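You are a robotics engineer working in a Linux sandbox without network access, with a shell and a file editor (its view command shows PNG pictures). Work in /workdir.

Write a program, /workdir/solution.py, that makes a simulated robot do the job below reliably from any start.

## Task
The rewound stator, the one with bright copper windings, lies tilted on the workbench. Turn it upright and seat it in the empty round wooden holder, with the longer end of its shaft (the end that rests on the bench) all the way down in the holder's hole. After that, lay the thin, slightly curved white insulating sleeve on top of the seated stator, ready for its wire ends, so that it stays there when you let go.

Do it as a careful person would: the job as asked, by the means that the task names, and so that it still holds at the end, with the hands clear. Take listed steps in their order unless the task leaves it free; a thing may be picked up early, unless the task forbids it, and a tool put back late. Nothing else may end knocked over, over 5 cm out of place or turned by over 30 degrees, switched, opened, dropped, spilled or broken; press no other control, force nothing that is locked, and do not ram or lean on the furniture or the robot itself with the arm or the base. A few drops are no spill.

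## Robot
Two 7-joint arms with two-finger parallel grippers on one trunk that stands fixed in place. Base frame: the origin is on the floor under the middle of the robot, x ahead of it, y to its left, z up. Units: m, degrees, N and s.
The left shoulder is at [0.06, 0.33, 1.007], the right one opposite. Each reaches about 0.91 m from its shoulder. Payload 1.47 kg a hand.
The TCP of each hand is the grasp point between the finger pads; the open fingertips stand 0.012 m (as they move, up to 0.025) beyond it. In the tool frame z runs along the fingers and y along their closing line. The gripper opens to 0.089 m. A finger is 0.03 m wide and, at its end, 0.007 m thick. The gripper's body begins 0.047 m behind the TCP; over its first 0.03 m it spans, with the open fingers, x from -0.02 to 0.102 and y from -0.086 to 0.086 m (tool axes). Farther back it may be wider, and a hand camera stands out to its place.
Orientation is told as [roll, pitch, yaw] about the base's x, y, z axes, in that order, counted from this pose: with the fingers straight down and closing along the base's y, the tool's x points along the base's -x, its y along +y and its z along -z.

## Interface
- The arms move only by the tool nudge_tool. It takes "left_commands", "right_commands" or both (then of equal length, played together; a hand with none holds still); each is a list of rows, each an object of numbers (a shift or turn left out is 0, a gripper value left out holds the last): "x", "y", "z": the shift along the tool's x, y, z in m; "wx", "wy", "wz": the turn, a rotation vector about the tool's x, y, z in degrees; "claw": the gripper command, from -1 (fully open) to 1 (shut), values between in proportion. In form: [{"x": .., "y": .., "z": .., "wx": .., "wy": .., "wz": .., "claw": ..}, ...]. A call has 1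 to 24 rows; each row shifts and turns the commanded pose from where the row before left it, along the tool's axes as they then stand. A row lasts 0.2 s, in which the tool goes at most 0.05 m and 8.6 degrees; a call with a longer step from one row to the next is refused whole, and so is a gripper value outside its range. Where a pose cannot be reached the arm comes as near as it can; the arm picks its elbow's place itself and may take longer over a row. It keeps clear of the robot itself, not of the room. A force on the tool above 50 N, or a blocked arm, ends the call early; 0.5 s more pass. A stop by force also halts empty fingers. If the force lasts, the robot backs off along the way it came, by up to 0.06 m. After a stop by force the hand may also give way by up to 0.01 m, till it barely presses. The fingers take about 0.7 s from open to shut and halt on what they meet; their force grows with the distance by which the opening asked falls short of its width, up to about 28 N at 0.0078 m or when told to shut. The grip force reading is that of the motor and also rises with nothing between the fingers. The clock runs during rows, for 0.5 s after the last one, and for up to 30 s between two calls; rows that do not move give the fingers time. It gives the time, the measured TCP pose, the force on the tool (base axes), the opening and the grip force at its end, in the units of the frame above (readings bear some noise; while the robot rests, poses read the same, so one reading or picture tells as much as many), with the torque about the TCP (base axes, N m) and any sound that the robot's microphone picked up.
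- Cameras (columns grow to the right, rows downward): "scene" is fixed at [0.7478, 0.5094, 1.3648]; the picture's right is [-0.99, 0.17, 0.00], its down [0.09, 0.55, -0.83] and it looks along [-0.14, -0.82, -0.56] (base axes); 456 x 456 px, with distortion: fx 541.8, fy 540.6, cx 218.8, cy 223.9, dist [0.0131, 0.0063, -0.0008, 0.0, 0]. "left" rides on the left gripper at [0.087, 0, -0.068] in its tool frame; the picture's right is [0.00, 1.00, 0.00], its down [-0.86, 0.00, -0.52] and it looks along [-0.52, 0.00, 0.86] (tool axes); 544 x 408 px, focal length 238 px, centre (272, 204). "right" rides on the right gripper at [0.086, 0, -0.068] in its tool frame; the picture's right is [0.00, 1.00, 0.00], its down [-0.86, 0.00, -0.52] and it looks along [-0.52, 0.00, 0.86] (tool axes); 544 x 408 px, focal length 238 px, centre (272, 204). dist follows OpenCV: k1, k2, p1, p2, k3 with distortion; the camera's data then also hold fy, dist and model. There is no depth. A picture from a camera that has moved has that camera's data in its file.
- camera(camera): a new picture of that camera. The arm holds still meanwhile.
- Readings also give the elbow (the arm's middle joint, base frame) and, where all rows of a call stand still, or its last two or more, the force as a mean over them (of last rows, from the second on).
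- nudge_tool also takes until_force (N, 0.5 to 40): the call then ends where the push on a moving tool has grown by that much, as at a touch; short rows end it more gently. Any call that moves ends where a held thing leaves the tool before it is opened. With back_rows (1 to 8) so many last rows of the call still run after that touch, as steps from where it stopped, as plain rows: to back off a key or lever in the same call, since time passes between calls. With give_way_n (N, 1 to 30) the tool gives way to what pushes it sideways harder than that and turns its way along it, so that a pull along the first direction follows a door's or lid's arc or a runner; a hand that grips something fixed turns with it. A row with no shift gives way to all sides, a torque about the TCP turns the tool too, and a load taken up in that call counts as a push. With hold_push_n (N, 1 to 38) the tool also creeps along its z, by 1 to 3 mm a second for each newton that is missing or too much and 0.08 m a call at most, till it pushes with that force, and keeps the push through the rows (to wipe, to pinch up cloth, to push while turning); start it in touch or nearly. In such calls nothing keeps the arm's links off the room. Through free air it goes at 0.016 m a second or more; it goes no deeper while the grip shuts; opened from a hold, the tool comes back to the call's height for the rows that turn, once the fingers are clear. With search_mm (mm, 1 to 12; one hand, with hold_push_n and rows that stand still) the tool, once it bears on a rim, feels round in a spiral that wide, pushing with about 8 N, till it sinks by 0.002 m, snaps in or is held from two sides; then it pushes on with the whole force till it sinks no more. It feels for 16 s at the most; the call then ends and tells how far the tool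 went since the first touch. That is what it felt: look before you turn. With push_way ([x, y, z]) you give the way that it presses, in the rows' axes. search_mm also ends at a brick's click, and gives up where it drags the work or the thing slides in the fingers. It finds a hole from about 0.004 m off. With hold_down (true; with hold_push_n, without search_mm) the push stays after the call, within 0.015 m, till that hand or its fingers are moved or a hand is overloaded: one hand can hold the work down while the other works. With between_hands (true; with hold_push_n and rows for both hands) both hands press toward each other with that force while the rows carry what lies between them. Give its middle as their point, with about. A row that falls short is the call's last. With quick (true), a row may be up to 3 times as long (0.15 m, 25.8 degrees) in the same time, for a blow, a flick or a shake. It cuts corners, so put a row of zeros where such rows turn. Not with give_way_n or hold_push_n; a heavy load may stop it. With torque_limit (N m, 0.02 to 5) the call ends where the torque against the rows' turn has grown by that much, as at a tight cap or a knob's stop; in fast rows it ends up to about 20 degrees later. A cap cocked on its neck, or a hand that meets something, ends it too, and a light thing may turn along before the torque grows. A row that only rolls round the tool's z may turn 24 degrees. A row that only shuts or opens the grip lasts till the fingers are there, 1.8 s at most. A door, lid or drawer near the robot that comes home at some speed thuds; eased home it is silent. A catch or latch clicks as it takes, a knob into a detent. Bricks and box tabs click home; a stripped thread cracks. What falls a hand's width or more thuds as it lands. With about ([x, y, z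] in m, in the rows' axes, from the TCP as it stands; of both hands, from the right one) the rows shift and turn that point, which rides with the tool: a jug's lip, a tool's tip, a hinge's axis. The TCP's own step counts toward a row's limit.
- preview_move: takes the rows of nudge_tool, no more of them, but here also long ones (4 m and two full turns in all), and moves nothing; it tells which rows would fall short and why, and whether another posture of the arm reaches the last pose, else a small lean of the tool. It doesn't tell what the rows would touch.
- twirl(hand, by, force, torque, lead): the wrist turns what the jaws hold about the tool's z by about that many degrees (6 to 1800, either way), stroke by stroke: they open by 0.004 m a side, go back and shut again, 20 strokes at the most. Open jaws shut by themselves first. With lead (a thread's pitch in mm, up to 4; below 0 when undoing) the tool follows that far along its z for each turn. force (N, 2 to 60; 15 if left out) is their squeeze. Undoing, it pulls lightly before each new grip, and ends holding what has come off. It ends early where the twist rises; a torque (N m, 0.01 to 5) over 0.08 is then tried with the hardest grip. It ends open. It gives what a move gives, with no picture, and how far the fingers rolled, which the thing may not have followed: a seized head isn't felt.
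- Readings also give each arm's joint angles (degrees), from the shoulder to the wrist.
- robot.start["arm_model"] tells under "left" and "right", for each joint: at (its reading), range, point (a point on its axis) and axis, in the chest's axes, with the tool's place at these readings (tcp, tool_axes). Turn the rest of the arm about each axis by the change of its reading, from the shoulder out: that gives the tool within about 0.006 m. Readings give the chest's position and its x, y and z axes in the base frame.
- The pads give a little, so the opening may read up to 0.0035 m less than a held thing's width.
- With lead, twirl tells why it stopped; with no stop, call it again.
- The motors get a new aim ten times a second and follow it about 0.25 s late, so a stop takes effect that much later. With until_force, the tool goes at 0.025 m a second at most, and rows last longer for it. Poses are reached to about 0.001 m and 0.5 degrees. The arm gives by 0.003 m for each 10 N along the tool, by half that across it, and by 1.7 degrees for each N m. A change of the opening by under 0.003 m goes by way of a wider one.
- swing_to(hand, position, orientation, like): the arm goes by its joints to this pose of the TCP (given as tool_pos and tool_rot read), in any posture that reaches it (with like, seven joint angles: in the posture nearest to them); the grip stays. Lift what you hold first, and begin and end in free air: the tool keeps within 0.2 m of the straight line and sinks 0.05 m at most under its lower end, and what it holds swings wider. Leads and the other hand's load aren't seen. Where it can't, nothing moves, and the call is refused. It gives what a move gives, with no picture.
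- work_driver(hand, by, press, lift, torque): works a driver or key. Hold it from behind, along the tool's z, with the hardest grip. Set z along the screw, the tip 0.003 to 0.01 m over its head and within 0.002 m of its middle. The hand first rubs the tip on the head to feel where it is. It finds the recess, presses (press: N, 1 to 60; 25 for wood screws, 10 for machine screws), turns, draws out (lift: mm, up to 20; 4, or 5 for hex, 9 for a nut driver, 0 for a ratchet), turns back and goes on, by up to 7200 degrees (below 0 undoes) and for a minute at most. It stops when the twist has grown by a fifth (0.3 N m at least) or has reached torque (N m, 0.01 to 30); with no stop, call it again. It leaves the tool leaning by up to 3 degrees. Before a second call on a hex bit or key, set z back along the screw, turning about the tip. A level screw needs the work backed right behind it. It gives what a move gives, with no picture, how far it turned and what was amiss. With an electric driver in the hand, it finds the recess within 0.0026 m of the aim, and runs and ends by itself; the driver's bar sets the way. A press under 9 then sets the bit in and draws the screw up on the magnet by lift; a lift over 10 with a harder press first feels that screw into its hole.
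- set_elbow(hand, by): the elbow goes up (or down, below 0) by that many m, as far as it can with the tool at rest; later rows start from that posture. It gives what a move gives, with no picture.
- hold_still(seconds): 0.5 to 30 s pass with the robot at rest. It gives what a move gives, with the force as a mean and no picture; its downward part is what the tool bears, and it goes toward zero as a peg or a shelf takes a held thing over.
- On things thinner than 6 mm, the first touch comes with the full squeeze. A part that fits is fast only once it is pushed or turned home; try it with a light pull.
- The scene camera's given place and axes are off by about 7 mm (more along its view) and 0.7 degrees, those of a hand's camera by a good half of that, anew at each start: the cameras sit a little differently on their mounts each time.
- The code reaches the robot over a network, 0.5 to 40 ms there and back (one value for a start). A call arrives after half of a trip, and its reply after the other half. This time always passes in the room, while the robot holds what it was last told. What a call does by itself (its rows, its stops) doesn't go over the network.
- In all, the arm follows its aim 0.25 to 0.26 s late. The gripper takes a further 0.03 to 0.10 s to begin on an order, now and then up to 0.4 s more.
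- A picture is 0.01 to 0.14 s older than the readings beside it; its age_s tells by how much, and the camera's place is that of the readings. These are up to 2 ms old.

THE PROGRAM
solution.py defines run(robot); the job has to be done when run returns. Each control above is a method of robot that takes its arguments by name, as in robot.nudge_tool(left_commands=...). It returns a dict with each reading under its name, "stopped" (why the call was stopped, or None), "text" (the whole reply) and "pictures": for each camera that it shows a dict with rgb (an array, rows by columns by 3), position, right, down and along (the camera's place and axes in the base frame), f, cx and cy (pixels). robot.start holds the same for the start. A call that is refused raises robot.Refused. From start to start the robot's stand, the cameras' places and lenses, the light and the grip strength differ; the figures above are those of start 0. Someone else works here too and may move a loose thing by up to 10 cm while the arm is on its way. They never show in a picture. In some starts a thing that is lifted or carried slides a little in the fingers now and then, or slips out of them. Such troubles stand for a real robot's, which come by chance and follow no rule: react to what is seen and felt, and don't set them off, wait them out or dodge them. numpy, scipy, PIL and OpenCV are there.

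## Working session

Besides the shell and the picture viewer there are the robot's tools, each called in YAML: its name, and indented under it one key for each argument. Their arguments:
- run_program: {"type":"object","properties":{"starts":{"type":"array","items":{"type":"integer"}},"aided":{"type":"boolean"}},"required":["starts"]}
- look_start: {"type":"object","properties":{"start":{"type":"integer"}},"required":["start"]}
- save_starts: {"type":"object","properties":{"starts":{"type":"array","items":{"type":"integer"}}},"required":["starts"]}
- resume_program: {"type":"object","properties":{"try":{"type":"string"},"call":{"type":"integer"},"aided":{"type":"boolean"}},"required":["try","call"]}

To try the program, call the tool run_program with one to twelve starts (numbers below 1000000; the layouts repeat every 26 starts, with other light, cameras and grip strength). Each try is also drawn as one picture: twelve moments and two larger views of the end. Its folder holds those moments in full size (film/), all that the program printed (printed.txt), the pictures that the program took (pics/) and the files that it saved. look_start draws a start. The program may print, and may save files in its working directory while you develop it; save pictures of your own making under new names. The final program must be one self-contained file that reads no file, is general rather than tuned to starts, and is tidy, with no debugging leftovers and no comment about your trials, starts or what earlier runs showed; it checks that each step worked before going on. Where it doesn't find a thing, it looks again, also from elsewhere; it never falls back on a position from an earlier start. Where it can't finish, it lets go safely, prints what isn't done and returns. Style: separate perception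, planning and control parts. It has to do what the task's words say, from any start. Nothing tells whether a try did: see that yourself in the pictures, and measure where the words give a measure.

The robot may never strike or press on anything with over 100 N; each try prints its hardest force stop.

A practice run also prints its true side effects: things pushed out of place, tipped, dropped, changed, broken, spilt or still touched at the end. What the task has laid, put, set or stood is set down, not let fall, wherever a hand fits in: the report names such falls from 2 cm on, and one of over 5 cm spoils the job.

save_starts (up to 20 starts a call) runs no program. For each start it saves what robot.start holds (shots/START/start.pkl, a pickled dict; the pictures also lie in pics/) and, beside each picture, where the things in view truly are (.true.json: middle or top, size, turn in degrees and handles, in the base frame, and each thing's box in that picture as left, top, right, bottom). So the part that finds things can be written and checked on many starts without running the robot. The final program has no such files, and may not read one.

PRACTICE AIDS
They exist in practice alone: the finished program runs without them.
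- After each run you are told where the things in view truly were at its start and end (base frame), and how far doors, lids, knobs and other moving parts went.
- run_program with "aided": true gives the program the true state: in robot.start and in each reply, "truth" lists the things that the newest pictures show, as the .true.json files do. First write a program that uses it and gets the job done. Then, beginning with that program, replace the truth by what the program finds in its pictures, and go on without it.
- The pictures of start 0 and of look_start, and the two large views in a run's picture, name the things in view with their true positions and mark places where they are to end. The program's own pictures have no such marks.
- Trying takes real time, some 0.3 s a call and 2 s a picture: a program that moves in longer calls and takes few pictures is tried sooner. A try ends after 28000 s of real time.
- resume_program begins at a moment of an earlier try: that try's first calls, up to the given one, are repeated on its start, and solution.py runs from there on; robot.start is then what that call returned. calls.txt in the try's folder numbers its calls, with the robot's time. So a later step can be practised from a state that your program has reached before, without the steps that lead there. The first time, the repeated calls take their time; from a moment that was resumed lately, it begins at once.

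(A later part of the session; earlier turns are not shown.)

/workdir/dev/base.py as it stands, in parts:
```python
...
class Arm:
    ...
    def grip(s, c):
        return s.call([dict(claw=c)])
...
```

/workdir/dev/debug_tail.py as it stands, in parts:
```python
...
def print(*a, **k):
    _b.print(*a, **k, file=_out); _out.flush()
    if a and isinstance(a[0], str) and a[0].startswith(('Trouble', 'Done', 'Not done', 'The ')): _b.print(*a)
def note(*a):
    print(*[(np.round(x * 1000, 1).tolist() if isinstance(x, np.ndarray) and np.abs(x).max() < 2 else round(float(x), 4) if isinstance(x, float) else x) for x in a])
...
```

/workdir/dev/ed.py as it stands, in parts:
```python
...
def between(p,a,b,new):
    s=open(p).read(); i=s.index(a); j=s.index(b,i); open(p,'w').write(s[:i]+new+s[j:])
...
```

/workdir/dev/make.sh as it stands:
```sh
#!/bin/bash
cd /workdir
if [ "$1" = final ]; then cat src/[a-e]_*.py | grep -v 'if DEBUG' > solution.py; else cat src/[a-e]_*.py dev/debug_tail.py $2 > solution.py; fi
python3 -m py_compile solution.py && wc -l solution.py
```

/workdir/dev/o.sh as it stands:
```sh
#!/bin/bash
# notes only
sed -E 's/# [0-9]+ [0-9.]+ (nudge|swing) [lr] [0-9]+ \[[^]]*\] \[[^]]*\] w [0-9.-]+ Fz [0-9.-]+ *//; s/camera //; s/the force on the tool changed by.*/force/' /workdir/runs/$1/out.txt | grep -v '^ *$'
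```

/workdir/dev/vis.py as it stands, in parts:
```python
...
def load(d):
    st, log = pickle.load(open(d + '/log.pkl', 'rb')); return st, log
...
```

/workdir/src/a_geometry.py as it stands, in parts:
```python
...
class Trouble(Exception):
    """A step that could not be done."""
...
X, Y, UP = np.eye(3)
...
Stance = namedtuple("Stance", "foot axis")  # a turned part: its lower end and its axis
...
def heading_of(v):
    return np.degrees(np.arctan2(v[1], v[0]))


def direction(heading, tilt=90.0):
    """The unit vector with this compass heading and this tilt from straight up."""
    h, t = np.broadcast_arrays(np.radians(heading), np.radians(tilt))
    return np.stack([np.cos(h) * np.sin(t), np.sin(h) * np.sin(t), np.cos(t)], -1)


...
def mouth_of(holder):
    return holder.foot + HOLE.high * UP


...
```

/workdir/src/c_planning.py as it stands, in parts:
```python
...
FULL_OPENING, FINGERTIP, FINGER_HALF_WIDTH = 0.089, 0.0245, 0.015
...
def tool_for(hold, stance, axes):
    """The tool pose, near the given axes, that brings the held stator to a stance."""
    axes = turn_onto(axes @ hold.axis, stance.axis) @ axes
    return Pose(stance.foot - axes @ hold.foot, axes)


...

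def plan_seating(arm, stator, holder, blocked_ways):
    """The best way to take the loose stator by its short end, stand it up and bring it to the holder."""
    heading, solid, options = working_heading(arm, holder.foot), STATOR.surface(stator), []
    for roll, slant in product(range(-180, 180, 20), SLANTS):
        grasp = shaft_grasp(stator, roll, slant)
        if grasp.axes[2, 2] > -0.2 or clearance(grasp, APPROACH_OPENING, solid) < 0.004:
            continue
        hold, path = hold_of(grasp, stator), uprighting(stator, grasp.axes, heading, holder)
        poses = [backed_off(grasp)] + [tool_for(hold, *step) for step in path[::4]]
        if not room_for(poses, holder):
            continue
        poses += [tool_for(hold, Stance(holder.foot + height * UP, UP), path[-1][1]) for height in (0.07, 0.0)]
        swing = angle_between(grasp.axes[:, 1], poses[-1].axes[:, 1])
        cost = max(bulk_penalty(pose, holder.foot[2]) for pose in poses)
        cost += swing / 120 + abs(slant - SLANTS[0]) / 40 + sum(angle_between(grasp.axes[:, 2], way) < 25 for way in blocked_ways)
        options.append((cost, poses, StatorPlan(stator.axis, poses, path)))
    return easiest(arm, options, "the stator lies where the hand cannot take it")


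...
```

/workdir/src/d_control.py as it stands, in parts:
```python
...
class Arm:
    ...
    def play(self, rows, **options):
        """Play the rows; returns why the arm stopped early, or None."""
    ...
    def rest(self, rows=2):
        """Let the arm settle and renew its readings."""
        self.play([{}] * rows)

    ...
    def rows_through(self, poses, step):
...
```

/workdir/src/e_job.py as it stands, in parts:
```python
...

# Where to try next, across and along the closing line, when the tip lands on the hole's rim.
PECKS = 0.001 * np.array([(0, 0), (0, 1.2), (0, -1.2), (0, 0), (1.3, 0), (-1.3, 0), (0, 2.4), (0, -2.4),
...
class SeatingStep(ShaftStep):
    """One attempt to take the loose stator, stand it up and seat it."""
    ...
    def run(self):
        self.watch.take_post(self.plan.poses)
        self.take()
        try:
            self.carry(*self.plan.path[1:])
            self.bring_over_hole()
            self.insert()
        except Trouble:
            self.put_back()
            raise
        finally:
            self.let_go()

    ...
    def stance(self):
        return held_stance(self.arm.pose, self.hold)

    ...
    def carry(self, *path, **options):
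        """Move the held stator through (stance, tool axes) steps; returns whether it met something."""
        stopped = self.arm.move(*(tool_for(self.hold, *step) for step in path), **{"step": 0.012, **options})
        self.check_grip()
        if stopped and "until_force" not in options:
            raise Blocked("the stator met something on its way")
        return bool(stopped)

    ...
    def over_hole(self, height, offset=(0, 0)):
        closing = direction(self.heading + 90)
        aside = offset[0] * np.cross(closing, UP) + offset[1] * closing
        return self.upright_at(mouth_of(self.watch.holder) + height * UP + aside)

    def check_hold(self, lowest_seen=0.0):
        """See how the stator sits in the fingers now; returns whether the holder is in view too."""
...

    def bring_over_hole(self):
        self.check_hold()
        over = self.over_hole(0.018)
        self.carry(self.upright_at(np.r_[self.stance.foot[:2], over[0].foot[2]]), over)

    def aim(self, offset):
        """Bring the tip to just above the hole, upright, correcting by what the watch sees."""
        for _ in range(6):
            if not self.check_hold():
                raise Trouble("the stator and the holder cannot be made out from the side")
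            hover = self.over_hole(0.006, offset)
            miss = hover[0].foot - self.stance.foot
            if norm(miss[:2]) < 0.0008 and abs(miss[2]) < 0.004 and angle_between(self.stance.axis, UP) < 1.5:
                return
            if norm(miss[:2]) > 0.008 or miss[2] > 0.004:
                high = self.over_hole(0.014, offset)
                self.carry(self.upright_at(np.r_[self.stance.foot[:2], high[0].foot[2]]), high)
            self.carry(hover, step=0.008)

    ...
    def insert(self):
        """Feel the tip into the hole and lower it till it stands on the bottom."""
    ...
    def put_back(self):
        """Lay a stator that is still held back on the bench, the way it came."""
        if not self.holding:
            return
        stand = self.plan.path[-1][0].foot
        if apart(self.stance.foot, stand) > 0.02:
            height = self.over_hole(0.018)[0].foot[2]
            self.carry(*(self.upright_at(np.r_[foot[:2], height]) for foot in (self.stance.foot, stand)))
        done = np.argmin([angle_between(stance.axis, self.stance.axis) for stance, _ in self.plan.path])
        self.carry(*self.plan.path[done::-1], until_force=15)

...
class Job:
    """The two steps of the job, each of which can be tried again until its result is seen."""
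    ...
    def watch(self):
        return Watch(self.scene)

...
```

run_program:
  starts: [6,7,8,9]
  aided: true

```text
start 6: the program ran to its end; ended at 255 s after 124 calls; force stops 0; side effects: none; picture: runs/038_start6/film.png
truly, at the start (base frame, m): rewound stator middle [0.768, -0.284, 0.799], turned 98.0 degrees; right stator holder hole top [0.775, -0.16, 0.766], turned -90.0 degrees; curved glass sleeve middle [0.739, -0.051, 0.762]
truly, at the end (base frame, m): rewound stator middle [0.775, -0.16, 0.827], turned 112.0 degrees; right stator holder hole top [0.775, -0.16, 0.766], turned -90.0 degrees; curved glass sleeve middle [0.758, -0.15, 0.855]; taped mixer shell middle [0.78, 0.251, 0.805], turned -90.0 degrees; green screwdriver middle [0.789, -0.428, 0.768], turned 43.0 degrees; combination pliers middle [0.788, -0.475, 0.768], turned -98.0 degrees
truly, parts that move: paper press lever turns from 0 (shut) to 31 (open) degrees: -0 at the start, -0 to -0 on the way, -0 at the end; red wire stripper handle turns from 10 (shut) to -14 (open) degrees: 0 at the start, 0 to 0 on the way, 0 at the end; grey motor shaft turns from 0 (shut) to 360 (open) degrees: 0.1 at the start, 0.1 to 0.1 on the way, 0.1 at the end; cream motor shaft turns from 0 (shut) to 360 (open) degrees: -0 at the start, -0 to -0 on the way, -0 at the end; fan stand spindle turns from 0 (shut) to 360 (open) degrees: -0 at the start, -0 to -0 on the way, -0 at the end; combination pliers handle turns from -1 (shut) to 28 (open) degrees: -0 at the start, -0 to -0 on the way, -0 at the end; speed switch stem turns from 0 (shut) to 135 (open) degrees: 0 at the start, 0 to 0 on the way, 0 at the end; green long-nose pliers handle turns from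 2 (shut) to -22 (open) degrees: -0 at the start, -0 to -0 on the way, -0 at the end
Trouble: dropped on purpose.
Done: the stator is seated and the sleeve lies on top of it.

start 7: the program ran to its end; ended at 253 s after 122 calls; force stops 0; side effects: none; picture: runs/038_start7/film.png
truly, at the start (base frame, m): rewound stator middle [0.768, -0.234, 0.799], turned 98.0 degrees; right stator holder hole top [0.775, -0.11, 0.766], turned -90.0 degrees; curved glass sleeve middle [0.739, -0.001, 0.762]; slot paper middle [0.762, 0.151, 0.76], turned -2.0 degrees; paper press lever middle [0.806, 0.15, 0.813], turned to -0.0 degrees (shut 0.0, open 31.0); slot paper middle [0.791, 0.058, 0.76], turned -122.0 degrees; taped mixer shell middle [0.78, 0.301, 0.805], turned -90.0 degrees
truly, at the end (base frame, m): rewound stator middle [0.776, -0.111, 0.827], turned 115.0 degrees; right stator holder hole top [0.775, -0.11, 0.766], turned -90.0 degrees; curved glass sleeve middle [0.786, -0.108, 0.851]; green screwdriver middle [0.789, -0.378, 0.768], turned 43.0 degrees; combination pliers middle [0.788, -0.425, 0.768], turned -98.0 degrees; combination pliers handle middle [0.801, -0.451, 0.768], turned to -0.0 degrees (shut -1.0, open 28.0)
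truly, parts that move: paper press lever turns from 0 (shut) to 31 (open) degrees: -0 at the start, -0 to -0 on the way, -0 at the end; combination pliers handle turns from -1 (shut) to 28 (open) degrees: -0 at the start, -0 to -0 on the way, -0 at the end; red wire stripper handle turns from 10 (shut) to -14 (open) degrees: 0 at the start, 0 to 0 on the way, 0 at the end; grey motor shaft turns from 0 (shut) to 360 (open) degrees: 0.1 at the start, 0.1 to 0.1 on the way, 0.1 at the end; fan stand spindle turns from 0 (shut) to 360 (open) degrees: -0 at the start, -0 to -0 on the way, -0 at the end; speed switch stem turns from 0 (shut) to 135 (open) degrees: 0 at the start, 0 to 0 on the way, 0 at the end
Trouble: dropped on purpose.
Done: the stator is seated and the sleeve lies on top of it.

start 8: the program ran to its end; ended at 457 s after 197 calls; force stops 0; side effects: none; picture: runs/038_start8/film.png
truly, at the start (base frame, m): rewound stator middle [0.718, -0.234, 0.799], turned 98.0 degrees; right stator holder hole top [0.725, -0.11, 0.766], turned -90.0 degrees; curved glass sleeve middle [0.689, -0.001, 0.762]; paper press lever middle [0.756, 0.15, 0.813], turned to -0.0 degrees (shut 0.0, open 31.0); slot paper middle [0.712, 0.151, 0.76], turned -2.0 degrees; slot paper middle [0.741, 0.058, 0.76], turned -122.0 degrees; slot paper press middle [0.791, 0.157, 0.793], turned -90.0 degrees; slot paper middle [0.772, 0.094, 0.76], turned -102.0 degrees; taped mixer shell middle [0.73, 0.301, 0.805], turned -90.0 degrees; slot paper middle [0.776, 0.089, 0.761], turned -102.0 degrees; wooden stator holder middle [0.725, -0.11, 0.785], turned -90.0 degrees; red wire stripper middle [0.759, 0.22, 0.765], turned -142.0 degrees; red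 wire stripper handle middle [0.78, 0.209, 0.764], turned to 0.0 degrees (shut 10.0, open -14.0); steel screw middle [0.784, -0.026, 0.762], turned 154.0 degrees; small rubber foot middle [0.791, -0.021, 0.764], turned -90.0 degrees; steel screw middle [0.784, -0.036, 0.762], turned -172.0 degrees
truly, at the end (base frame, m): rewound stator middle [0.725, -0.111, 0.827], turned 117.0 degrees; right stator holder hole top [0.725, -0.111, 0.766], turned -90.0 degrees; curved glass sleeve middle [0.735, -0.102, 0.854]; taped mixer shell middle [0.73, 0.301, 0.805], turned -90.0 degrees; green screwdriver middle [0.739, -0.378, 0.768], turned 43.0 degrees; combination pliers middle [0.738, -0.425, 0.768], turned -98.0 degrees; combination pliers handle middle [0.751, -0.451, 0.768], turned to -0.0 degrees (shut -1.0, open 28.0); paper press lever middle [0.756, 0.15, 0.813], turned to -0.0 degrees (shut 0.0, open 31.0); red screwdriver middle [0.822, -0.398, 0.773], turned 55.0 degrees; red wire stripper middle [0.759, 0.22, 0.765], turned -142.0 degrees; slot paper middle [0.712, 0.151, 0.76], turned -2.0 degrees
truly, parts that move: paper press lever turns from 0 (shut) to 31 (open) degrees: -0 at the start, -0 to -0 on the way, -0 at the end; red wire stripper handle turns from 10 (shut) to -14 (open) degrees: 0 at the start, 0 to 0 on the way, 0 at the end; combination pliers handle turns from -1 (shut) to 28 (open) degrees: -0 at the start, -0 to -0 on the way, -0 at the end; grey motor shaft turns from 0 (shut) to 360 (open) degrees: 0.1 at the start, 0.1 to 0.1 on the way, 0.1 at the end; fan stand spindle turns from 0 (shut) to 360 (open) degrees: -0 at the start, -0 to -0 on the way, -0 at the end; speed switch stem turns from 0 (shut) to 135 (open) degrees: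 0 at the start, 0 to 0 on the way, 0 at the end; cream motor shaft turns from 0 (shut) to 360 (open) degrees: -0 at the start, -0 to -0 on the way, -0 at the end
Trouble: dropped on purpose.
Trouble: the sleeve is nowhere to be seen.
Done: the stator is seated and the sleeve lies on top of it.

start 9: the program ran to its end; ended at 589 s after 289 calls; force stops 0; side effects: stator on the floor; picture: runs/038_start9/film.png
truly, at the start (base frame, m): rewound stator middle [0.768, -0.284, 0.799], turned 98.0 degrees; right stator holder hole top [0.775, -0.16, 0.766], turned -90.0 degrees; curved glass sleeve middle [0.739, -0.051, 0.762]
truly, at the end (base frame, m): rewound stator middle [0.869, -0.331, 0.049], turned -32.0 degrees; right stator holder hole top [0.775, -0.16, 0.766], turned -90.0 degrees; curved glass sleeve middle [0.739, -0.051, 0.762]; taped mixer shell middle [0.78, 0.251, 0.805], turned -90.0 degrees; green screwdriver middle [0.789, -0.428, 0.768], turned 43.0 degrees; combination pliers middle [0.788, -0.475, 0.768], turned -98.0 degrees
truly, parts that move: paper press lever turns from 0 (shut) to 31 (open) degrees: -0 at the start, -0 to -0 on the way, -0 at the end; red wire stripper handle turns from 10 (shut) to -14 (open) degrees: 0 at the start, 0 to 0 on the way, 0 at the end; cream motor shaft turns from 0 (shut) to 360 (open) degrees: -0 at the start, -0 to -0 on the way, -0 at the end; grey motor shaft turns from 0 (shut) to 360 (open) degrees: 0.1 at the start, 0.1 to 0.1 on the way, 0.1 at the end; fan stand spindle turns from 0 (shut) to 360 (open) degrees: -0 at the start, -0 to -0 on the way, -0 at the end; combination pliers handle turns from -1 (shut) to 28 (open) degrees: -0 at the start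, -0 to -0 on the way, -0 at the end; speed switch stem turns from 0 (shut) to 135 (open) degrees: 0 at the start, 0 to 0 on the way, 0 at the end; green long-nose pliers handle turns from 2 (shut) to -22 (open) degrees: -0 at the start, -0 to -0 on the way, -0 at the end
Trouble: the stator slipped out of the fingers.
Trouble: the stator is nowhere to be seen.
Trouble: the stator is nowhere to be seen.
Trouble: the stator is nowhere to be seen.
Trouble: the stator is nowhere to be seen.
Not done: the stator is not seated, and the sleeve is not laid on it.
```

```bash
cd /workdir; for s in 6 7 8 9; do echo == $s; dev/o.sh 038_start$s | grep -oE "(DROP.*|SLEEVE.*|pitch.*|^pinch.*|^laid.*|Trouble.*|sleeve on top \[.*)" | sed -n 4,22p | cut -c1-100; done
```

```text
== 6
DROP at row 9 tcp [-4.9, -9.4, 154.1]
Trouble: dropped on purpose.
sleeve on top [-18.2, 13.7, 2.9]
== 7
DROP at row 9 tcp [-6.1, -10.1, 154.3]
Trouble: dropped on purpose.
sleeve on top [14.6, 3.5, 1.4]
== 8
DROP at row 8 tcp [4.5, -17.8, 154.6]
Trouble: dropped on purpose.
SLEEVE [-37.2, 112.6, -2.0] (106, 0.0) true [10.8, 10.9, 88.2]
Trouble: the sleeve is nowhere to be seen.
sleeve on top [21.3, 4.7, 0.7]
== 9
Trouble: the stator is nowhere to be seen.
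Trouble: the stator is nowhere to be seen.
```

```bash
cd /workdir; grep -B9 -A3 "slipped" runs/038_start9/out.txt | cut -c1-230; python3 - <<'EOF'
import pickle
st,log=pickle.load(open('runs/038_start9/log.pkl','rb'))
for i,(n,k,r) in enumerate(log[48:66],49):
    T=[(t['centre'],t.get('tilt'),t['yaw']) for t in r.get('truth') or [] if t['name']=='rewound stator']
    print(i,n,r.get('time_s'),T,[l for l in r['text'].split('\n') if 'heard' in l])
EOF
dev/o.sh 038_start8 | grep -A3 "on purpose" | cut -c1-150; ls runs/038_start9/film
```

```text
# 50 102.7 nudge r 2 [814, -277, 840] [4, 56, -1, 59, 3, 49, -6] w 0.0497 Fz 0.4 
# 51 103.8 nudge r 1 [814, -277, 840] [4, 56, -1, 59, 3, 49, -6] w 0.0116 Fz -0.3 
# 52 108.5 nudge r 21 [769, -286, 891] [-42, 58, 47, 111, -23, -35, -29] w 0.0116 Fz -8.1 
# 53 109.3 nudge r 1 [769, -285, 891] [-42, 58, 47, 111, -23, -35, -29] w 0.0116 Fz -8.1 
# 54 camera left holderfit 0.68 watch [774.8, -160.6, 759.9] [-0.0, 0.1, 0.0]
held 0.54 0.43 hold [-114.6, -0.0, 39.8] [964.3, -0.0, -265.0] tip [-4.5, -123.5, 10.1] axis [47.2, 15.1, 998.8]
# 55 112.7 nudge r 17 [763, -240, 951] [-37, 50, 48, 114, -16, -38, -27] w 0.0 Fz -0.2 stopped in row 11 (right hand): the held thing left the tool; the comm heard: thud, thud
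# 56 113.8 nudge r 1 [763, -241, 950] [-37, 50, 48, 114, -16, -38, -27] w 0.0497 Fz -1.2  heard: thud
# 57 115.3 nudge r 5 [765, -241, 996] [-39, 44, 50, 114, -15, -33, -24] w 0.0497 Fz -0.3 
Trouble: the stator slipped out of the fingers.
# 58 116.3 nudge l 2 [671, -35, 950] [17, 28, 20, 103, 50, 2, 42] w 0.089 Fz 0.5 
# 59 118.2 swing l 0 [520, 360, 1100] [6, -29, -9, 136, -4, 37, -1] w 0.089 Fz -0.3 
# 60 119.2 nudge l 2 [520, 360, 1100] [6, -29, -9, 136, -4, 37, -1] w 0.089 Fz -0.2 
49 nudge_tool 101.8 [([0.768, -0.284, 0.799], 56, 98.0)] []
50 nudge_tool 102.7 [([0.768, -0.284, 0.799], 56, 98.0)] []
51 nudge_tool 103.8 [([0.768, -0.284, 0.799], 56, 98.0)] []
52 nudge_tool 108.5 [([0.774, -0.283, 0.83], 3, 111.0)] []
53 nudge_tool 109.3 [([0.774, -0.283, 0.83], 3, 111.0)] []
54 camera None [([0.774, -0.283, 0.83], 3, 111.0)] []
55 nudge_tool 112.7 [([0.746, -0.351, 0.15], 43, 72.0)] ['heard: thud, thud']
56 nudge_tool 113.8 [([0.902, -0.41, 0.049], 138, -88.0)] ['heard: thud']
57 nudge_tool 115.3 [([0.871, -0.33, 0.049], 138, -30.0)] []
58 nudge_tool 116.3 [([0.869, -0.331, 0.049], 137, -32.0)] []
59 swing_to 118.2 [([0.869, -0.331, 0.049], 137, -32.0)] []
60 nudge_tool 119.2 [([0.869, -0.331, 0.049], 137, -32.0)] []
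61 swing_to 121.0 [([0.869, -0.331, 0.049], 137, -32.0)] []
62 nudge_tool 121.9 [([0.869, -0.331, 0.049], 137, -32.0)] []
63 nudge_tool 123.0 [([0.869, -0.331, 0.049], 137, -32.0)] []
64 camera None [([0.869, -0.331, 0.049], 137, -32.0)] []
65 swing_to 124.7 [([0.869, -0.331, 0.049], 137, -32.0)] []
66 nudge_tool 125.6 [([0.869, -0.331, 0.049], 137, -32.0)] []
Trouble: dropped on purpose.
# 115 right 
# 118 right seated 0.41 0.47 stands [-1.5, -0.2, 0.0]
sleeve 0.46 sleeve on top None
00_0s.png
01_20s.png
02_57s.png
03_86s.png
04_103s.png
05_122s.png
06_181s.png
07_237s.png
08_310s.png
09_376s.png
10_484s.png
11_589s.png
```

View /workdir/runs/038_start9/film.png

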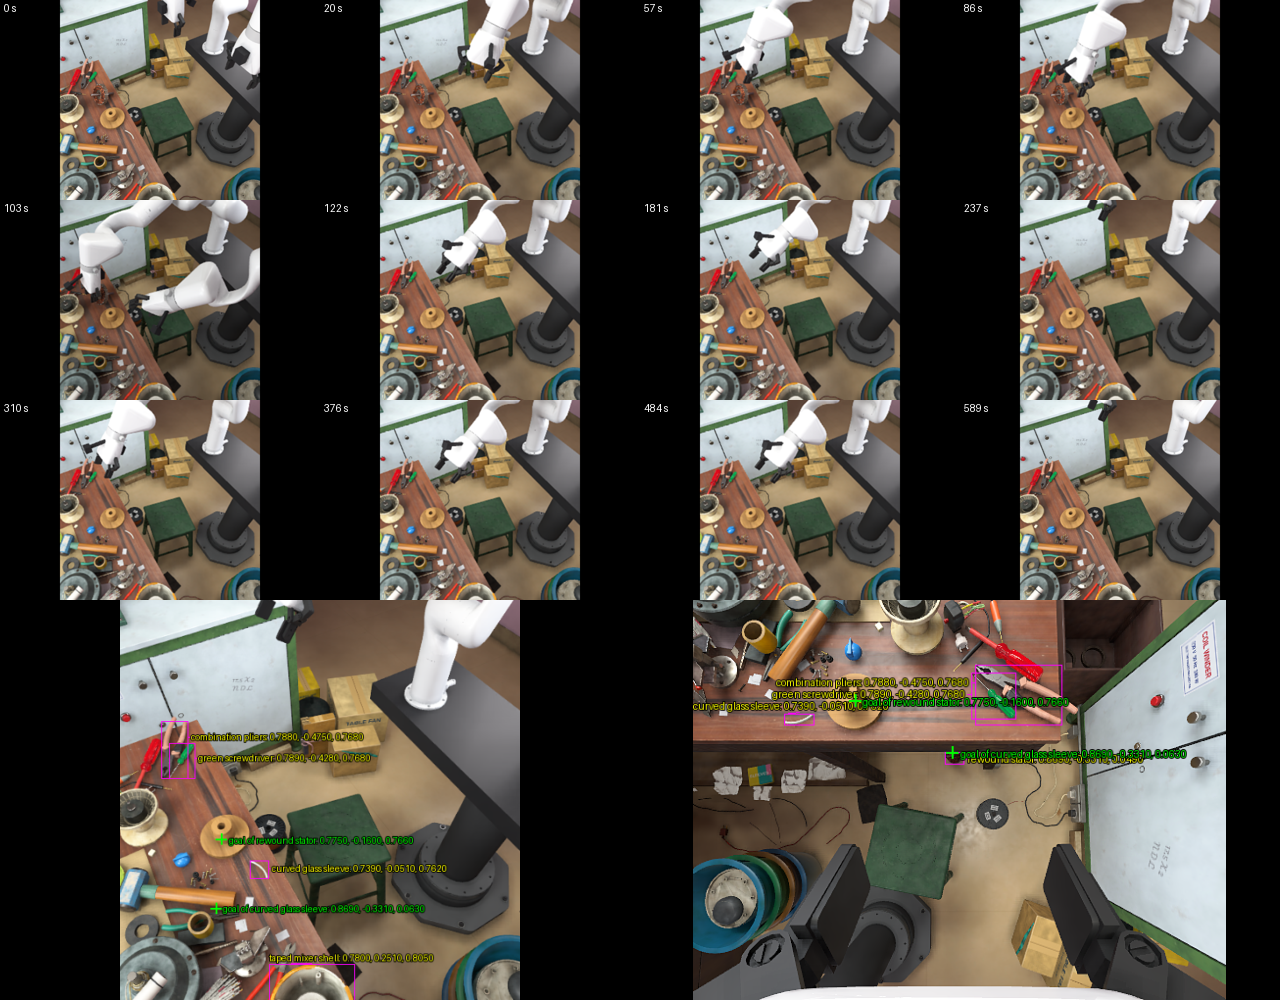

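```bash
cd /workdir; python3 - <<'EOF'
import sys; sys.path.insert(0,'dev'); from ed import *
sub(C,"def plan_seating(",'''def carrying_axis(place, holder):
    """The stator's axis on its way: leaning a little, so that it would not topple off the bench."""
    return direction(heading_of(X + 0.6 * direction(heading_of(place - holder.foot))), 7.0)


def plan_seating(''')
sub(J,'''            self.carry(*self.plan.path[1:])
            self.bring_over_hole()
''','''            self.bring_over_hole()
''')
between(J,"    def bring_over_hole(self):","    def aim(self",'''    def bring_over_hole(self):
        """Stand the stator up, see how it is held, and carry it up and across."""
        (stand, _), axes = self.plan.path[-1]
        axis = carrying_axis(stand, self.watch.holder)
        self.carry(*self.plan.path[1:-3], (Stance(stand, axis), axes))
        self.check_hold()
        over = mouth_of(self.watch.holder) + CARRYING_GAP * UP
        self.carry(*((Stance(foot, axis), axes) for foot in (np.r_[stand[:2], over[2]], over)))

''')
sub(J,"height = self.over_hole(0.018)[0].foot[2]","height = mouth_of(self.watch.holder)[2] + CARRYING_GAP")
sub(J,"# Where to try next, across","CARRYING_GAP = 0.018  # how high the shaft's tip passes over the holder\n# Where to try next, across")
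EOF
cat > dev/x_drop.py <<'EOF'

import time as _t
_rng = np.random.default_rng(int(_t.time() * 1000) % 2 ** 31); _drops = [0]
_real = SeatingStep.bring_over_hole
ATTEMPTS = 7
def _dropping(self):
    if _drops[0] >= 3: return _real(self)
    _drops[0] += 1
    (stand, _), axes = self.plan.path[-1]
    axis = carrying_axis(stand, self.watch.holder)
    self.carry(*self.plan.path[1:-3], (Stance(stand, axis), axes)); self.check_hold()
    over = mouth_of(self.watch.holder) + CARRYING_GAP * UP
    poses = [tool_for(self.hold, Stance(foot, axis), axes) for foot in (np.r_[stand[:2], over[2]], over)]
    rows = self.arm.rows_through(poses, 0.012)
    k = int(_rng.integers(3, max(5, len(rows) - 4)))
    rows = rows[:k + 2]; rows[k]['claw'] = 1 - 2 * 0.0135 / FULL_OPENING
    self.arm.play(rows); self.arm.rest(3)
    note('DROP at row', k, 'tip', self.stance.foot - self.watch.holder.foot)
    self.arm.grip(0.0); raise Trouble('dropped on purpose')
SeatingStep.bring_over_hole = _dropping
Job.lay_sleeve = lambda self: None
EOF
dev/make.sh x dev/x_drop.py
```

```text
1710 solution.py
```

run_program:
  starts: [0,1,2,9]
  aided: true

```text
start 0: the program ran to its end; ended at 580 s after 352 calls; force stops 0; side effects: none; picture: runs/039_start0/film.png
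truly, at the start (base frame, m): rewound stator middle [0.768, -0.284, 0.799], turned 98.0 degrees; right stator holder hole top [0.775, -0.16, 0.766], turned -90.0 degrees; curved glass sleeve middle [0.739, -0.051, 0.762]; slot paper middle [0.762, 0.101, 0.76], turned -2.0 degrees; paper press lever middle [0.806, 0.1, 0.813], turned to -0.0 degrees (shut 0.0, open 31.0); slot paper middle [0.791, 0.008, 0.76], turned -122.0 degrees; taped mixer shell middle [0.78, 0.251, 0.805], turned -90.0 degrees; slot paper middle [0.822, 0.044, 0.76], turned -102.0 degrees; slot paper press middle [0.841, 0.107, 0.793], turned -90.0 degrees; slot paper middle [0.826, 0.039, 0.761], turned -102.0 degrees; red wire stripper middle [0.809, 0.17, 0.765], turned -142.0 degrees; wooden stator holder middle [0.775, -0.16, 0.785], turned -90.0 degrees; red wire stripper handle middle [0.83, 0.159, 0.764], turned to 0.0 degrees (shut 10.0, open -14.0)
truly, at the end (base frame, m): rewound stator middle [0.775, -0.145, 0.827], turned -157.0 degrees; right stator holder hole top [0.775, -0.146, 0.766], turned -91.0 degrees; curved glass sleeve middle [0.739, -0.051, 0.762]; green screwdriver middle [0.789, -0.428, 0.768], turned 43.0 degrees; left stator wire end middle [0.819, -0.143, 0.867]; combination pliers middle [0.788, -0.475, 0.768], turned -98.0 degrees
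truly, parts that move: paper press lever turns from 0 (shut) to 31 (open) degrees: -0 at the start, -0 to -0 on the way, -0 at the end; red wire stripper handle turns from 10 (shut) to -14 (open) degrees: 0 at the start, 0 to 0 on the way, 0 at the end; cream motor shaft turns from 0 (shut) to 360 (open) degrees: -0 at the start, -0 to -0 on the way, -0 at the end; grey motor shaft turns from 0 (shut) to 360 (open) degrees: 0.1 at the start, 0.1 to 0.1 on the way, 0.1 at the end; fan stand spindle turns from 0 (shut) to 360 (open) degrees: -0 at the start, -0 to -0 on the way, -0 at the end; combination pliers handle turns from -1 (shut) to 28 (open) degrees: -0 at the start, -0 to -0 on the way, -0 at the end; speed switch stem turns from 0 (shut) to 135 (open) degrees: 0 at the start, 0 to 0 on the way, 0 at the end
Trouble: dropped on purpose.
Trouble: the right hand was stopped on its way.
Trouble: dropped on purpose.
Trouble: dropped on purpose.
Done: the stator is seated and the sleeve lies on top of it.

start 1: the program ran to its end; ended at 932 s after 459 calls; force stops 0; side effects: stator on the floor; picture: runs/039_start1/film.png
truly, at the start (base frame, m): rewound stator middle [0.768, -0.234, 0.799], turned 98.0 degrees; right stator holder hole top [0.775, -0.11, 0.766], turned -90.0 degrees; curved glass sleeve middle [0.739, -0.001, 0.762]; slot paper middle [0.762, 0.151, 0.76], turned -2.0 degrees; paper press lever middle [0.806, 0.15, 0.813], turned to -0.0 degrees (shut 0.0, open 31.0); slot paper middle [0.791, 0.058, 0.76], turned -122.0 degrees
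truly, at the end (base frame, m): right stator holder hole top [0.775, -0.11, 0.766], turned -90.0 degrees; curved glass sleeve middle [0.739, -0.001, 0.762]; taped mixer shell middle [0.78, 0.301, 0.805], turned -90.0 degrees; green screwdriver middle [0.789, -0.378, 0.768], turned 43.0 degrees; combination pliers middle [0.788, -0.425, 0.768], turned -98.0 degrees; combination pliers handle middle [0.801, -0.451, 0.768], turned to -0.0 degrees (shut -1.0, open 28.0)
truly, parts that move: paper press lever turns from 0 (shut) to 31 (open) degrees: -0 at the start, -0 to -0 on the way, -0 at the end; combination pliers handle turns from -1 (shut) to 28 (open) degrees: -0 at the start, -0 to -0 on the way, -0 at the end; red wire stripper handle turns from 10 (shut) to -14 (open) degrees: 0 at the start, 0 to 0 on the way, 0 at the end; grey motor shaft turns from 0 (shut) to 360 (open) degrees: 0.1 at the start, 0.1 to 0.1 on the way, 0.1 at the end; fan stand spindle turns from 0 (shut) to 360 (open) degrees: -0 at the start, -0 to -0 on the way, -0 at the end; speed switch stem turns from 0 (shut) to 135 (open) degrees: 0 at the start, 0 to 0 on the way, 0 at the end; cream motor shaft turns from 0 (shut) to 360 (open) degrees: -0 at the start, -0 to -0 on the way, -0 at the end
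Trouble: dropped on purpose.
Trouble: the stator is nowhere to be seen.
Trouble: the stator is nowhere to be seen.
Trouble: the stator is nowhere to be seen.
Trouble: the stator is nowhere to be seen.
Trouble: the stator is nowhere to be seen.
Trouble: the stator is nowhere to be seen.
Not done: the stator is not seated, and the sleeve is not laid on it.

start 2: the program ran to its end; ended at 685 s after 417 calls; force stops 0; side effects: none; picture: runs/039_start2/film.png
truly, at the start (base frame, m): rewound stator middle [0.718, -0.234, 0.799], turned 98.0 degrees; right stator holder hole top [0.725, -0.11, 0.766], turned -90.0 degrees; curved glass sleeve middle [0.689, -0.001, 0.762]; paper press lever middle [0.756, 0.15, 0.813], turned to -0.0 degrees (shut 0.0, open 31.0); slot paper middle [0.712, 0.151, 0.76], turned -2.0 degrees; green screwdriver middle [0.739, -0.378, 0.768], turned 43.0 degrees; slot paper middle [0.741, 0.058, 0.76], turned -122.0 degrees; combination pliers middle [0.738, -0.425, 0.768], turned -98.0 degrees; wooden stator holder middle [0.725, -0.11, 0.785], turned -90.0 degrees; slot paper middle [0.772, 0.094, 0.76], turned -102.0 degrees; slot paper middle [0.776, 0.089, 0.761], turned -102.0 degrees; slot paper press middle [0.791, 0.157, 0.793], turned -90.0 degrees; taped mixer shell middle [0.73, 0.301, 0.805], turned -90.0 degrees; combination pliers handle middle [0.751, -0.451, 0.768], turned to -0.0 degrees (shut -1.0, open 28.0); steel screw middle [0.784, -0.026, 0.762], turned 154.0 degrees; small rubber foot middle [0.791, -0.021, 0.764], turned -90.0 degrees
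truly, at the end (base frame, m): rewound stator middle [0.726, -0.111, 0.827], turned -154.0 degrees; right stator holder hole top [0.725, -0.11, 0.766], turned -90.0 degrees; curved glass sleeve middle [0.689, -0.001, 0.762]; taped mixer shell middle [0.73, 0.301, 0.805], turned -90.0 degrees; green screwdriver middle [0.739, -0.378, 0.768], turned 43.0 degrees; combination pliers middle [0.738, -0.425, 0.768], turned -98.0 degrees; combination pliers handle middle [0.751, -0.451, 0.768], turned to -0.0 degrees (shut -1.0, open 28.0); left stator wire end middle [0.749, -0.104, 0.859]; paper press lever middle [0.756, 0.15, 0.813], turned to -0.0 degrees (shut 0.0, open 31.0); red screwdriver middle [0.822, -0.398, 0.773], turned 55.0 degrees; red wire stripper middle [0.759, 0.22, 0.765], turned -142.0 degrees; slot paper middle [0.712, 0.151, 0.76], turned -2.0 degrees
truly, parts that move: paper press lever turns from 0 (shut) to 31 (open) degrees: -0 at the start, -0 to -0 on the way, -0 at the end; combination pliers handle turns from -1 (shut) to 28 (open) degrees: -0 at the start, -0 to -0 on the way, -0 at the end; grey motor shaft turns from 0 (shut) to 360 (open) degrees: 0.1 at the start, 0.1 to 0.1 on the way, 0.1 at the end; red wire stripper handle turns from 10 (shut) to -14 (open) degrees: 0 at the start, 0 to 0 on the way, 0 at the end; fan stand spindle turns from 0 (shut) to 360 (open) degrees: -0 at the start, -0 to -0 on the way, -0 at the end; speed switch stem turns from 0 (shut) to 135 (open) degrees: 0 at the start, 0 to 0 on the way, 0 at the end
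Trouble: the stator slipped out of the fingers.
Trouble: dropped on purpose.
Trouble: the stator slipped out of the fingers.
Trouble: the stator slipped out of the fingers.
Trouble: the stator slipped out of the fingers.
Trouble: the stator slipped out of the fingers.
Done: the stator is seated and the sleeve lies on top of it.

start 9: the program ran to its end; ended at 512 s after 294 calls; force stops 0; side effects: none; picture: runs/039_start9/film.png
truly, at the start (base frame, m): rewound stator middle [0.768, -0.284, 0.799], turned 98.0 degrees; right stator holder hole top [0.775, -0.16, 0.766], turned -90.0 degrees; curved glass sleeve middle [0.739, -0.051, 0.762]
truly, at the end (base frame, m): rewound stator middle [0.775, -0.159, 0.827], turned -122.0 degrees; right stator holder hole top [0.775, -0.16, 0.766], turned -90.0 degrees; curved glass sleeve middle [0.739, -0.051, 0.762]; taped mixer shell middle [0.78, 0.251, 0.805], turned -90.0 degrees; green screwdriver middle [0.789, -0.428, 0.768], turned 43.0 degrees; combination pliers middle [0.788, -0.475, 0.768], turned -98.0 degrees
truly, parts that move: paper press lever turns from 0 (shut) to 31 (open) degrees: -0 at the start, -0 to -0 on the way, -0 at the end; red wire stripper handle turns from 10 (shut) to -14 (open) degrees: 0 at the start, 0 to 0 on the way, 0 at the end; cream motor shaft turns from 0 (shut) to 360 (open) degrees: -0 at the start, -0 to -0 on the way, -0 at the end; grey motor shaft turns from 0 (shut) to 360 (open) degrees: 0.1 at the start, 0.1 to 0.1 on the way, 0.1 at the end; fan stand spindle turns from 0 (shut) to 360 (open) degrees: -0 at the start, -0 to -0 on the way, 0 at the end; combination pliers handle turns from -1 (shut) to 28 (open) degrees: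 -0 at the start, -0 to -0 on the way, -0 at the end; speed switch stem turns from 0 (shut) to 135 (open) degrees: 0 at the start, 0 to 0 on the way, 0 at the end; green long-nose pliers handle turns from 2 (shut) to -22 (open) degrees: -0 at the start, -0 to -0 on the way, -0 at the end
Trouble: dropped on purpose.
Trouble: the right hand was stopped on its way.
Trouble: the stator slipped out of the fingers.
Trouble: the stator slipped out of the fingers.
Done: the stator is seated and the sleeve lies on top of it.
```

```bash
cd /workdir; for s in 0 1 2 9; do echo == $s; dev/o.sh 039_start$s | grep -oE "(DROP.*|stator \[.*tilt [0-9]+|Trouble.*|stopped in row.*left|peck.*|Done)" | grep -v purpose | sed -E 's/ TRUE.*yaw [0-9.-]+//' | cut -c1-100; done
```

```text
== 0
stator [768.2, -282.7, 799.6] 8.1464 55.9 tilt 56
DROP at row 10 tip [0.5, -43.0, 71.0]
stator [827.5, -222.8, 800.3] -3.6802 55.9 tilt 56
Trouble: the right hand was stopped on its way.
stator [827.4, -222.7, 800.3] -3.5261 55.9 tilt 56
DROP at row 3 tip [2.6, -77.8, 67.3]
stator [817.3, -272.3, 800.1] -78.1292 55.9 tilt 56
DROP at row 4 tip [1.0, -136.1, 69.8]
stator [817.2, -276.6, 800.8] -11.4576 55.9 tilt 56
peck failed [0.0, 0.0] -0.001
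peck failed [0.0, 1.2] -0.0009
peck failed [0.0, -1.2] -0.0007
peck failed [0.0, 0.0] -0.0006
peck failed [1.3, 0.0] -0.0003
peck failed [-1.3, 0.0] -0.0008
peck failed [0.0, 2.4] -0.0022
Done
== 1
stator [768.5, -233.6, 800.4] 8.5168 55.9 tilt 56
DROP at row 9 tip [1.6, -64.6, 69.9]
Trouble: the stator is nowhere to be seen.
Trouble: the stator is nowhere to be seen.
Trouble: the stator is nowhere to be seen.
Trouble: the stator is nowhere to be seen.
Trouble: the stator is nowhere to be seen.
Trouble: the stator is nowhere to be seen.
== 2
stator [718.4, -234.2, 800.3] 7.8697 55.9 tilt 56
stopped in row 10 (right hand): the held thing left
Trouble: the stator slipped out of the fingers.
stator [718.4, -234.8, 800.0] 8.503 55.9 tilt 56
DROP at row 4 tip [-0.9, -124.2, 67.9]
stator [752.4, -254.9, 800.4] -51.2179 55.9 tilt 56
stopped in row 19 (right hand): the held thing left
Trouble: the stator slipped out of the fingers.
stator [732.2, -256.1, 800.6] -28.7682 55.9 tilt 56
stopped in row 20 (right hand): the held thing left
Trouble: the stator slipped out of the fingers.
stator [728.3, -261.4, 800.1] -3.5982 55.9 tilt 56
stopped in row 10 (right hand): the held thing left
Trouble: the stator slipped out of the fingers.
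stator [725.6, -264.0, 800.3] -2.8317 55.9 tilt 56
stopped in row 16 (right hand): the held thing left
Trouble: the stator slipped out of the fingers.
stator [715.4, -267.4, 800.2] -5.4848 55.9 tilt 56
peck failed [0.0, 0.0] -0.0022
peck failed [0.0, 1.2] -0.0023
Done
== 9
stator [767.9, -283.9, 800.1] 7.9117 55.9 tilt 56
DROP at row 5 tip [-0.1, -100.4, 69.1]
stator [831.1, -281.2, 799.2] 27.455 55.9 tilt 56
Trouble: the right hand was stopped on its way.
stator [830.9, -281.5, 799.9] 27.6584 55.9 tilt 56
stopped in row 21 (right hand): the held thing left
Trouble: the stator slipped out of the fingers.
stator [776.2, -280.4, 800.0] 22.8799 55.9 tilt 56
stopped in row 19 (right hand): the held thing left
Trouble: the stator slipped out of the fingers.
stator [794.4, -283.1, 800.4] 19.4245 55.9 tilt 56
Done
```

```bash
cd /workdir; for s in 0 9; do grep -B5 "stopped on its way" runs/039_start$s/out.txt | cut -c1-190; done; echo; dev/o.sh 039_start0 | tail -62 | grep -E "hold |peck|bottom|watch|holder \[" | sed -E 's/# [0-9]+ left //; s/held //; s/holderfit //' | cut -c1-150 | head -44
```

```text
# 97 190.3 nudge l 2 [675, -35, 936] [15, 31, 22, 102, 52, 0, 39] w 0.0889 Fz -0.7 
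# 98 camera left # 99 192.5 swing r 0 [824, -247, 949] [-4, 43, 11, 70, 16, 39, -12] w 0.0885 Fz 0.1 
# 100 196.0 nudge r 4 [844, -246, 882] [-4, 53, 11, 65, 16, 35, -13] w 0.0885 Fz 0.3 
# 101 camera right still 0.64 1.1 # 102 197.4 nudge r 1 [844, -246, 882] [-4, 53, 11, 65, 16, 35, -13] w 0.05 Fz 0.1 
# 103 199.9 nudge r 12 [865, -231, 859] [-1, 61, 10, 54, 14, 37, -11] w 0.05 Fz 1.9 stopped in row 10 (right hand): the force on the tool changed by as mu
Trouble: the right hand was stopped on its way.
# 105 192.7 nudge l 2 [675, -35, 936] [16, 30, 22, 102, 50, 1, 40] w 0.089 Fz -0.5 
# 106 camera left # 107 195.1 swing r 0 [826, -275, 949] [-5, 46, 11, 64, 6, 46, -30] w 0.0889 Fz 0.4 
# 108 198.5 nudge r 4 [845, -273, 885] [-4, 54, 11, 60, 6, 41, -31] w 0.0889 Fz 0.1 
# 109 camera right still 0.62 0.6 # 110 199.8 nudge r 1 [845, -273, 885] [-4, 54, 11, 60, 6, 41, -31] w 0.0499 Fz 0.4 
# 111 202.4 nudge r 13 [864, -267, 861] [-3, 62, 10, 50, 5, 42, -30] w 0.0499 Fz 0.3 stopped in row 10 (right hand): the force on the tool changed by as mu
Trouble: the right hand was stopped on its way.

0.51 0.44 hold [-118.2, 0.0, 4.3] [981.6, -0.0, 191.0] tip [11.7, 4.9, 68.3] axis [66.3, -80.8, 994.5]
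0.58 watch [774.8, -143.4, 760.2] [0.0, 0.0, 0.0]
0.54 0.42 hold [-119.3, 0.0, 4.1] [983.6, -0.0, 180.1] tip [0.7, -1.0, 55.9] axis [-13.1, -1.4, 999.9]
0.6 watch [774.8, -143.4, 760.2] [0.0, -0.2, 0.0]
0.56 0.43 hold [-119.2, 0.0, 4.5] [984.3, -0.0, 176.6] tip [-0.6, 0.2, 55.3] axis [-1.6, -2.0, 1000.0]
peck failed [0.0, 0.0] -0.001
0.58 watch [774.8, -143.4, 760.2] [-0.0, -0.1, 0.0]
0.55 0.42 hold [-118.7, 0.0, 4.2] [983.3, -0.0, 182.0] tip [-1.3, 0.5, 55.0] axis [3.5, 0.1, 1000.0]
0.58 watch [774.8, -143.4, 760.2] [-0.0, -0.0, 0.0]
0.57 0.43 hold [-119.1, 0.0, 4.1] [984.3, -0.0, 176.7] tip [-1.0, 1.4, 55.1] axis [-1.5, -2.0, 1000.0]
peck failed [0.0, 1.2] -0.0009
0.58 watch [774.8, -143.4, 760.2] [0.1, -0.3, 0.0]
0.56 0.43 hold [-118.8, -0.0, 3.2] [982.2, 0.0, 188.1] tip [0.3, -0.2, 54.2] axis [1.0, 3.9, 1000.0]
0.59 watch [774.8, -143.4, 760.2] [-0.1, -0.0, 0.0]
0.54 0.4 hold [-119.4, 0.0, 4.0] [983.4, -0.0, 181.3] tip [1.2, -0.7, 55.2] axis [-9.1, -3.3, 1000.0]
0.6 watch [774.8, -143.4, 760.2] [-0.3, -0.2, 0.0]
0.56 0.42 hold [-118.2, 0.0, 3.6] [981.7, 0.0, 190.3] tip [-0.9, -1.1, 57.9] axis [11.3, 3.3, 999.9]
0.58 watch [774.8, -143.4, 760.2] [-0.0, -0.0, 0.0]
0.56 0.4 hold [-120.9, 0.0, 2.9] [981.5, -0.0, 191.5] tip [-1.0, -1.0, 52.7] axis [8.7, -0.9, 1000.0]
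0.6 watch [774.8, -143.4, 760.2] [-0.3, -0.2, 0.0]
0.54 0.42 hold [-120.8, 0.0, 3.2] [983.4, 0.0, 181.4] tip [2.2, -1.3, 55.8] axis [-16.5, -3.6, 999.9]
0.6 watch [774.8, -143.4, 760.2] [0.0, -0.1, 0.0]
0.55 0.42 hold [-118.9, 0.0, 3.5] [982.1, -0.0, 188.6] tip [0.2, -0.9, 58.3] axis [8.0, 2.2, 1000.0]
peck failed [0.0, -1.2] -0.0007
0.58 watch [774.8, -143.4, 760.2] [0.0, -0.1, 0.0]
0.57 0.42 hold [-119.0, 0.0, 3.7] [982.4, -0.0, 186.8] tip [-0.1, -0.7, 54.0] axis [6.3, 1.5, 1000.0]
peck failed [0.0, 0.0] -0.0006
0.59 watch [774.8, -143.4, 760.2] [-0.0, 0.0, 0.0]
0.55 0.44 hold [-119.2, -0.0, 3.4] [983.2, -0.0, 182.4] tip [1.7, -0.9, 55.0] axis [2.1, -0.2, 1000.0]
0.58 watch [774.8, -143.4, 760.2] [-0.0, -0.0, 0.0]
0.57 0.44 hold [-121.0, 0.0, 2.7] [981.5, -0.0, 191.6] tip [-0.1, -0.1, 53.6] axis [7.5, 6.9, 999.9]
0.6 watch [774.8, -143.4, 760.2] [0.0, -0.1, 0.0]
0.55 0.44 hold [-118.6, 0.0, 3.8] [981.4, 0.0, 192.0] tip [1.6, 0.8, 58.2] axis [1.5, -0.5, 1000.0]
peck failed [1.3, 0.0] -0.0003
0.59 watch [774.8, -143.4, 760.2] [-0.0, -0.0, 0.0]
0.56 0.45 hold [-120.7, 0.0, 3.0] [981.7, -0.0, 190.6] tip [1.0, 1.1, 52.7] axis [0.3, -1.3, 1000.0]
0.59 watch [774.8, -143.4, 760.2] [-0.3, -0.2, 0.0]
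0.55 0.43 hold [-119.0, 0.0, 3.1] [981.2, -0.0, 192.8] tip [-1.7, -0.7, 57.7] axis [2.4, -0.4, 1000.0]
peck failed [-1.3, 0.0] -0.0008
0.6 watch [774.8, -143.4, 760.2] [0.0, -0.1, 0.0]
0.56 0.44 hold [-120.9, -0.0, 2.3] [980.5, -0.0, 196.3] tip [-2.8, -0.9, 52.5] axis [5.7, 0.9, 1000.0]
0.58 watch [774.8, -143.4, 760.2] [-0.0, -0.1, 0.0]
0.54 0.42 hold [-120.6, 0.0, 2.8] [981.6, 0.0, 190.9] tip [-0.5, 2.8, 56.4] axis [-6.7, -1.7, 1000.0]
peck failed [0.0, 2.4] -0.0022
```

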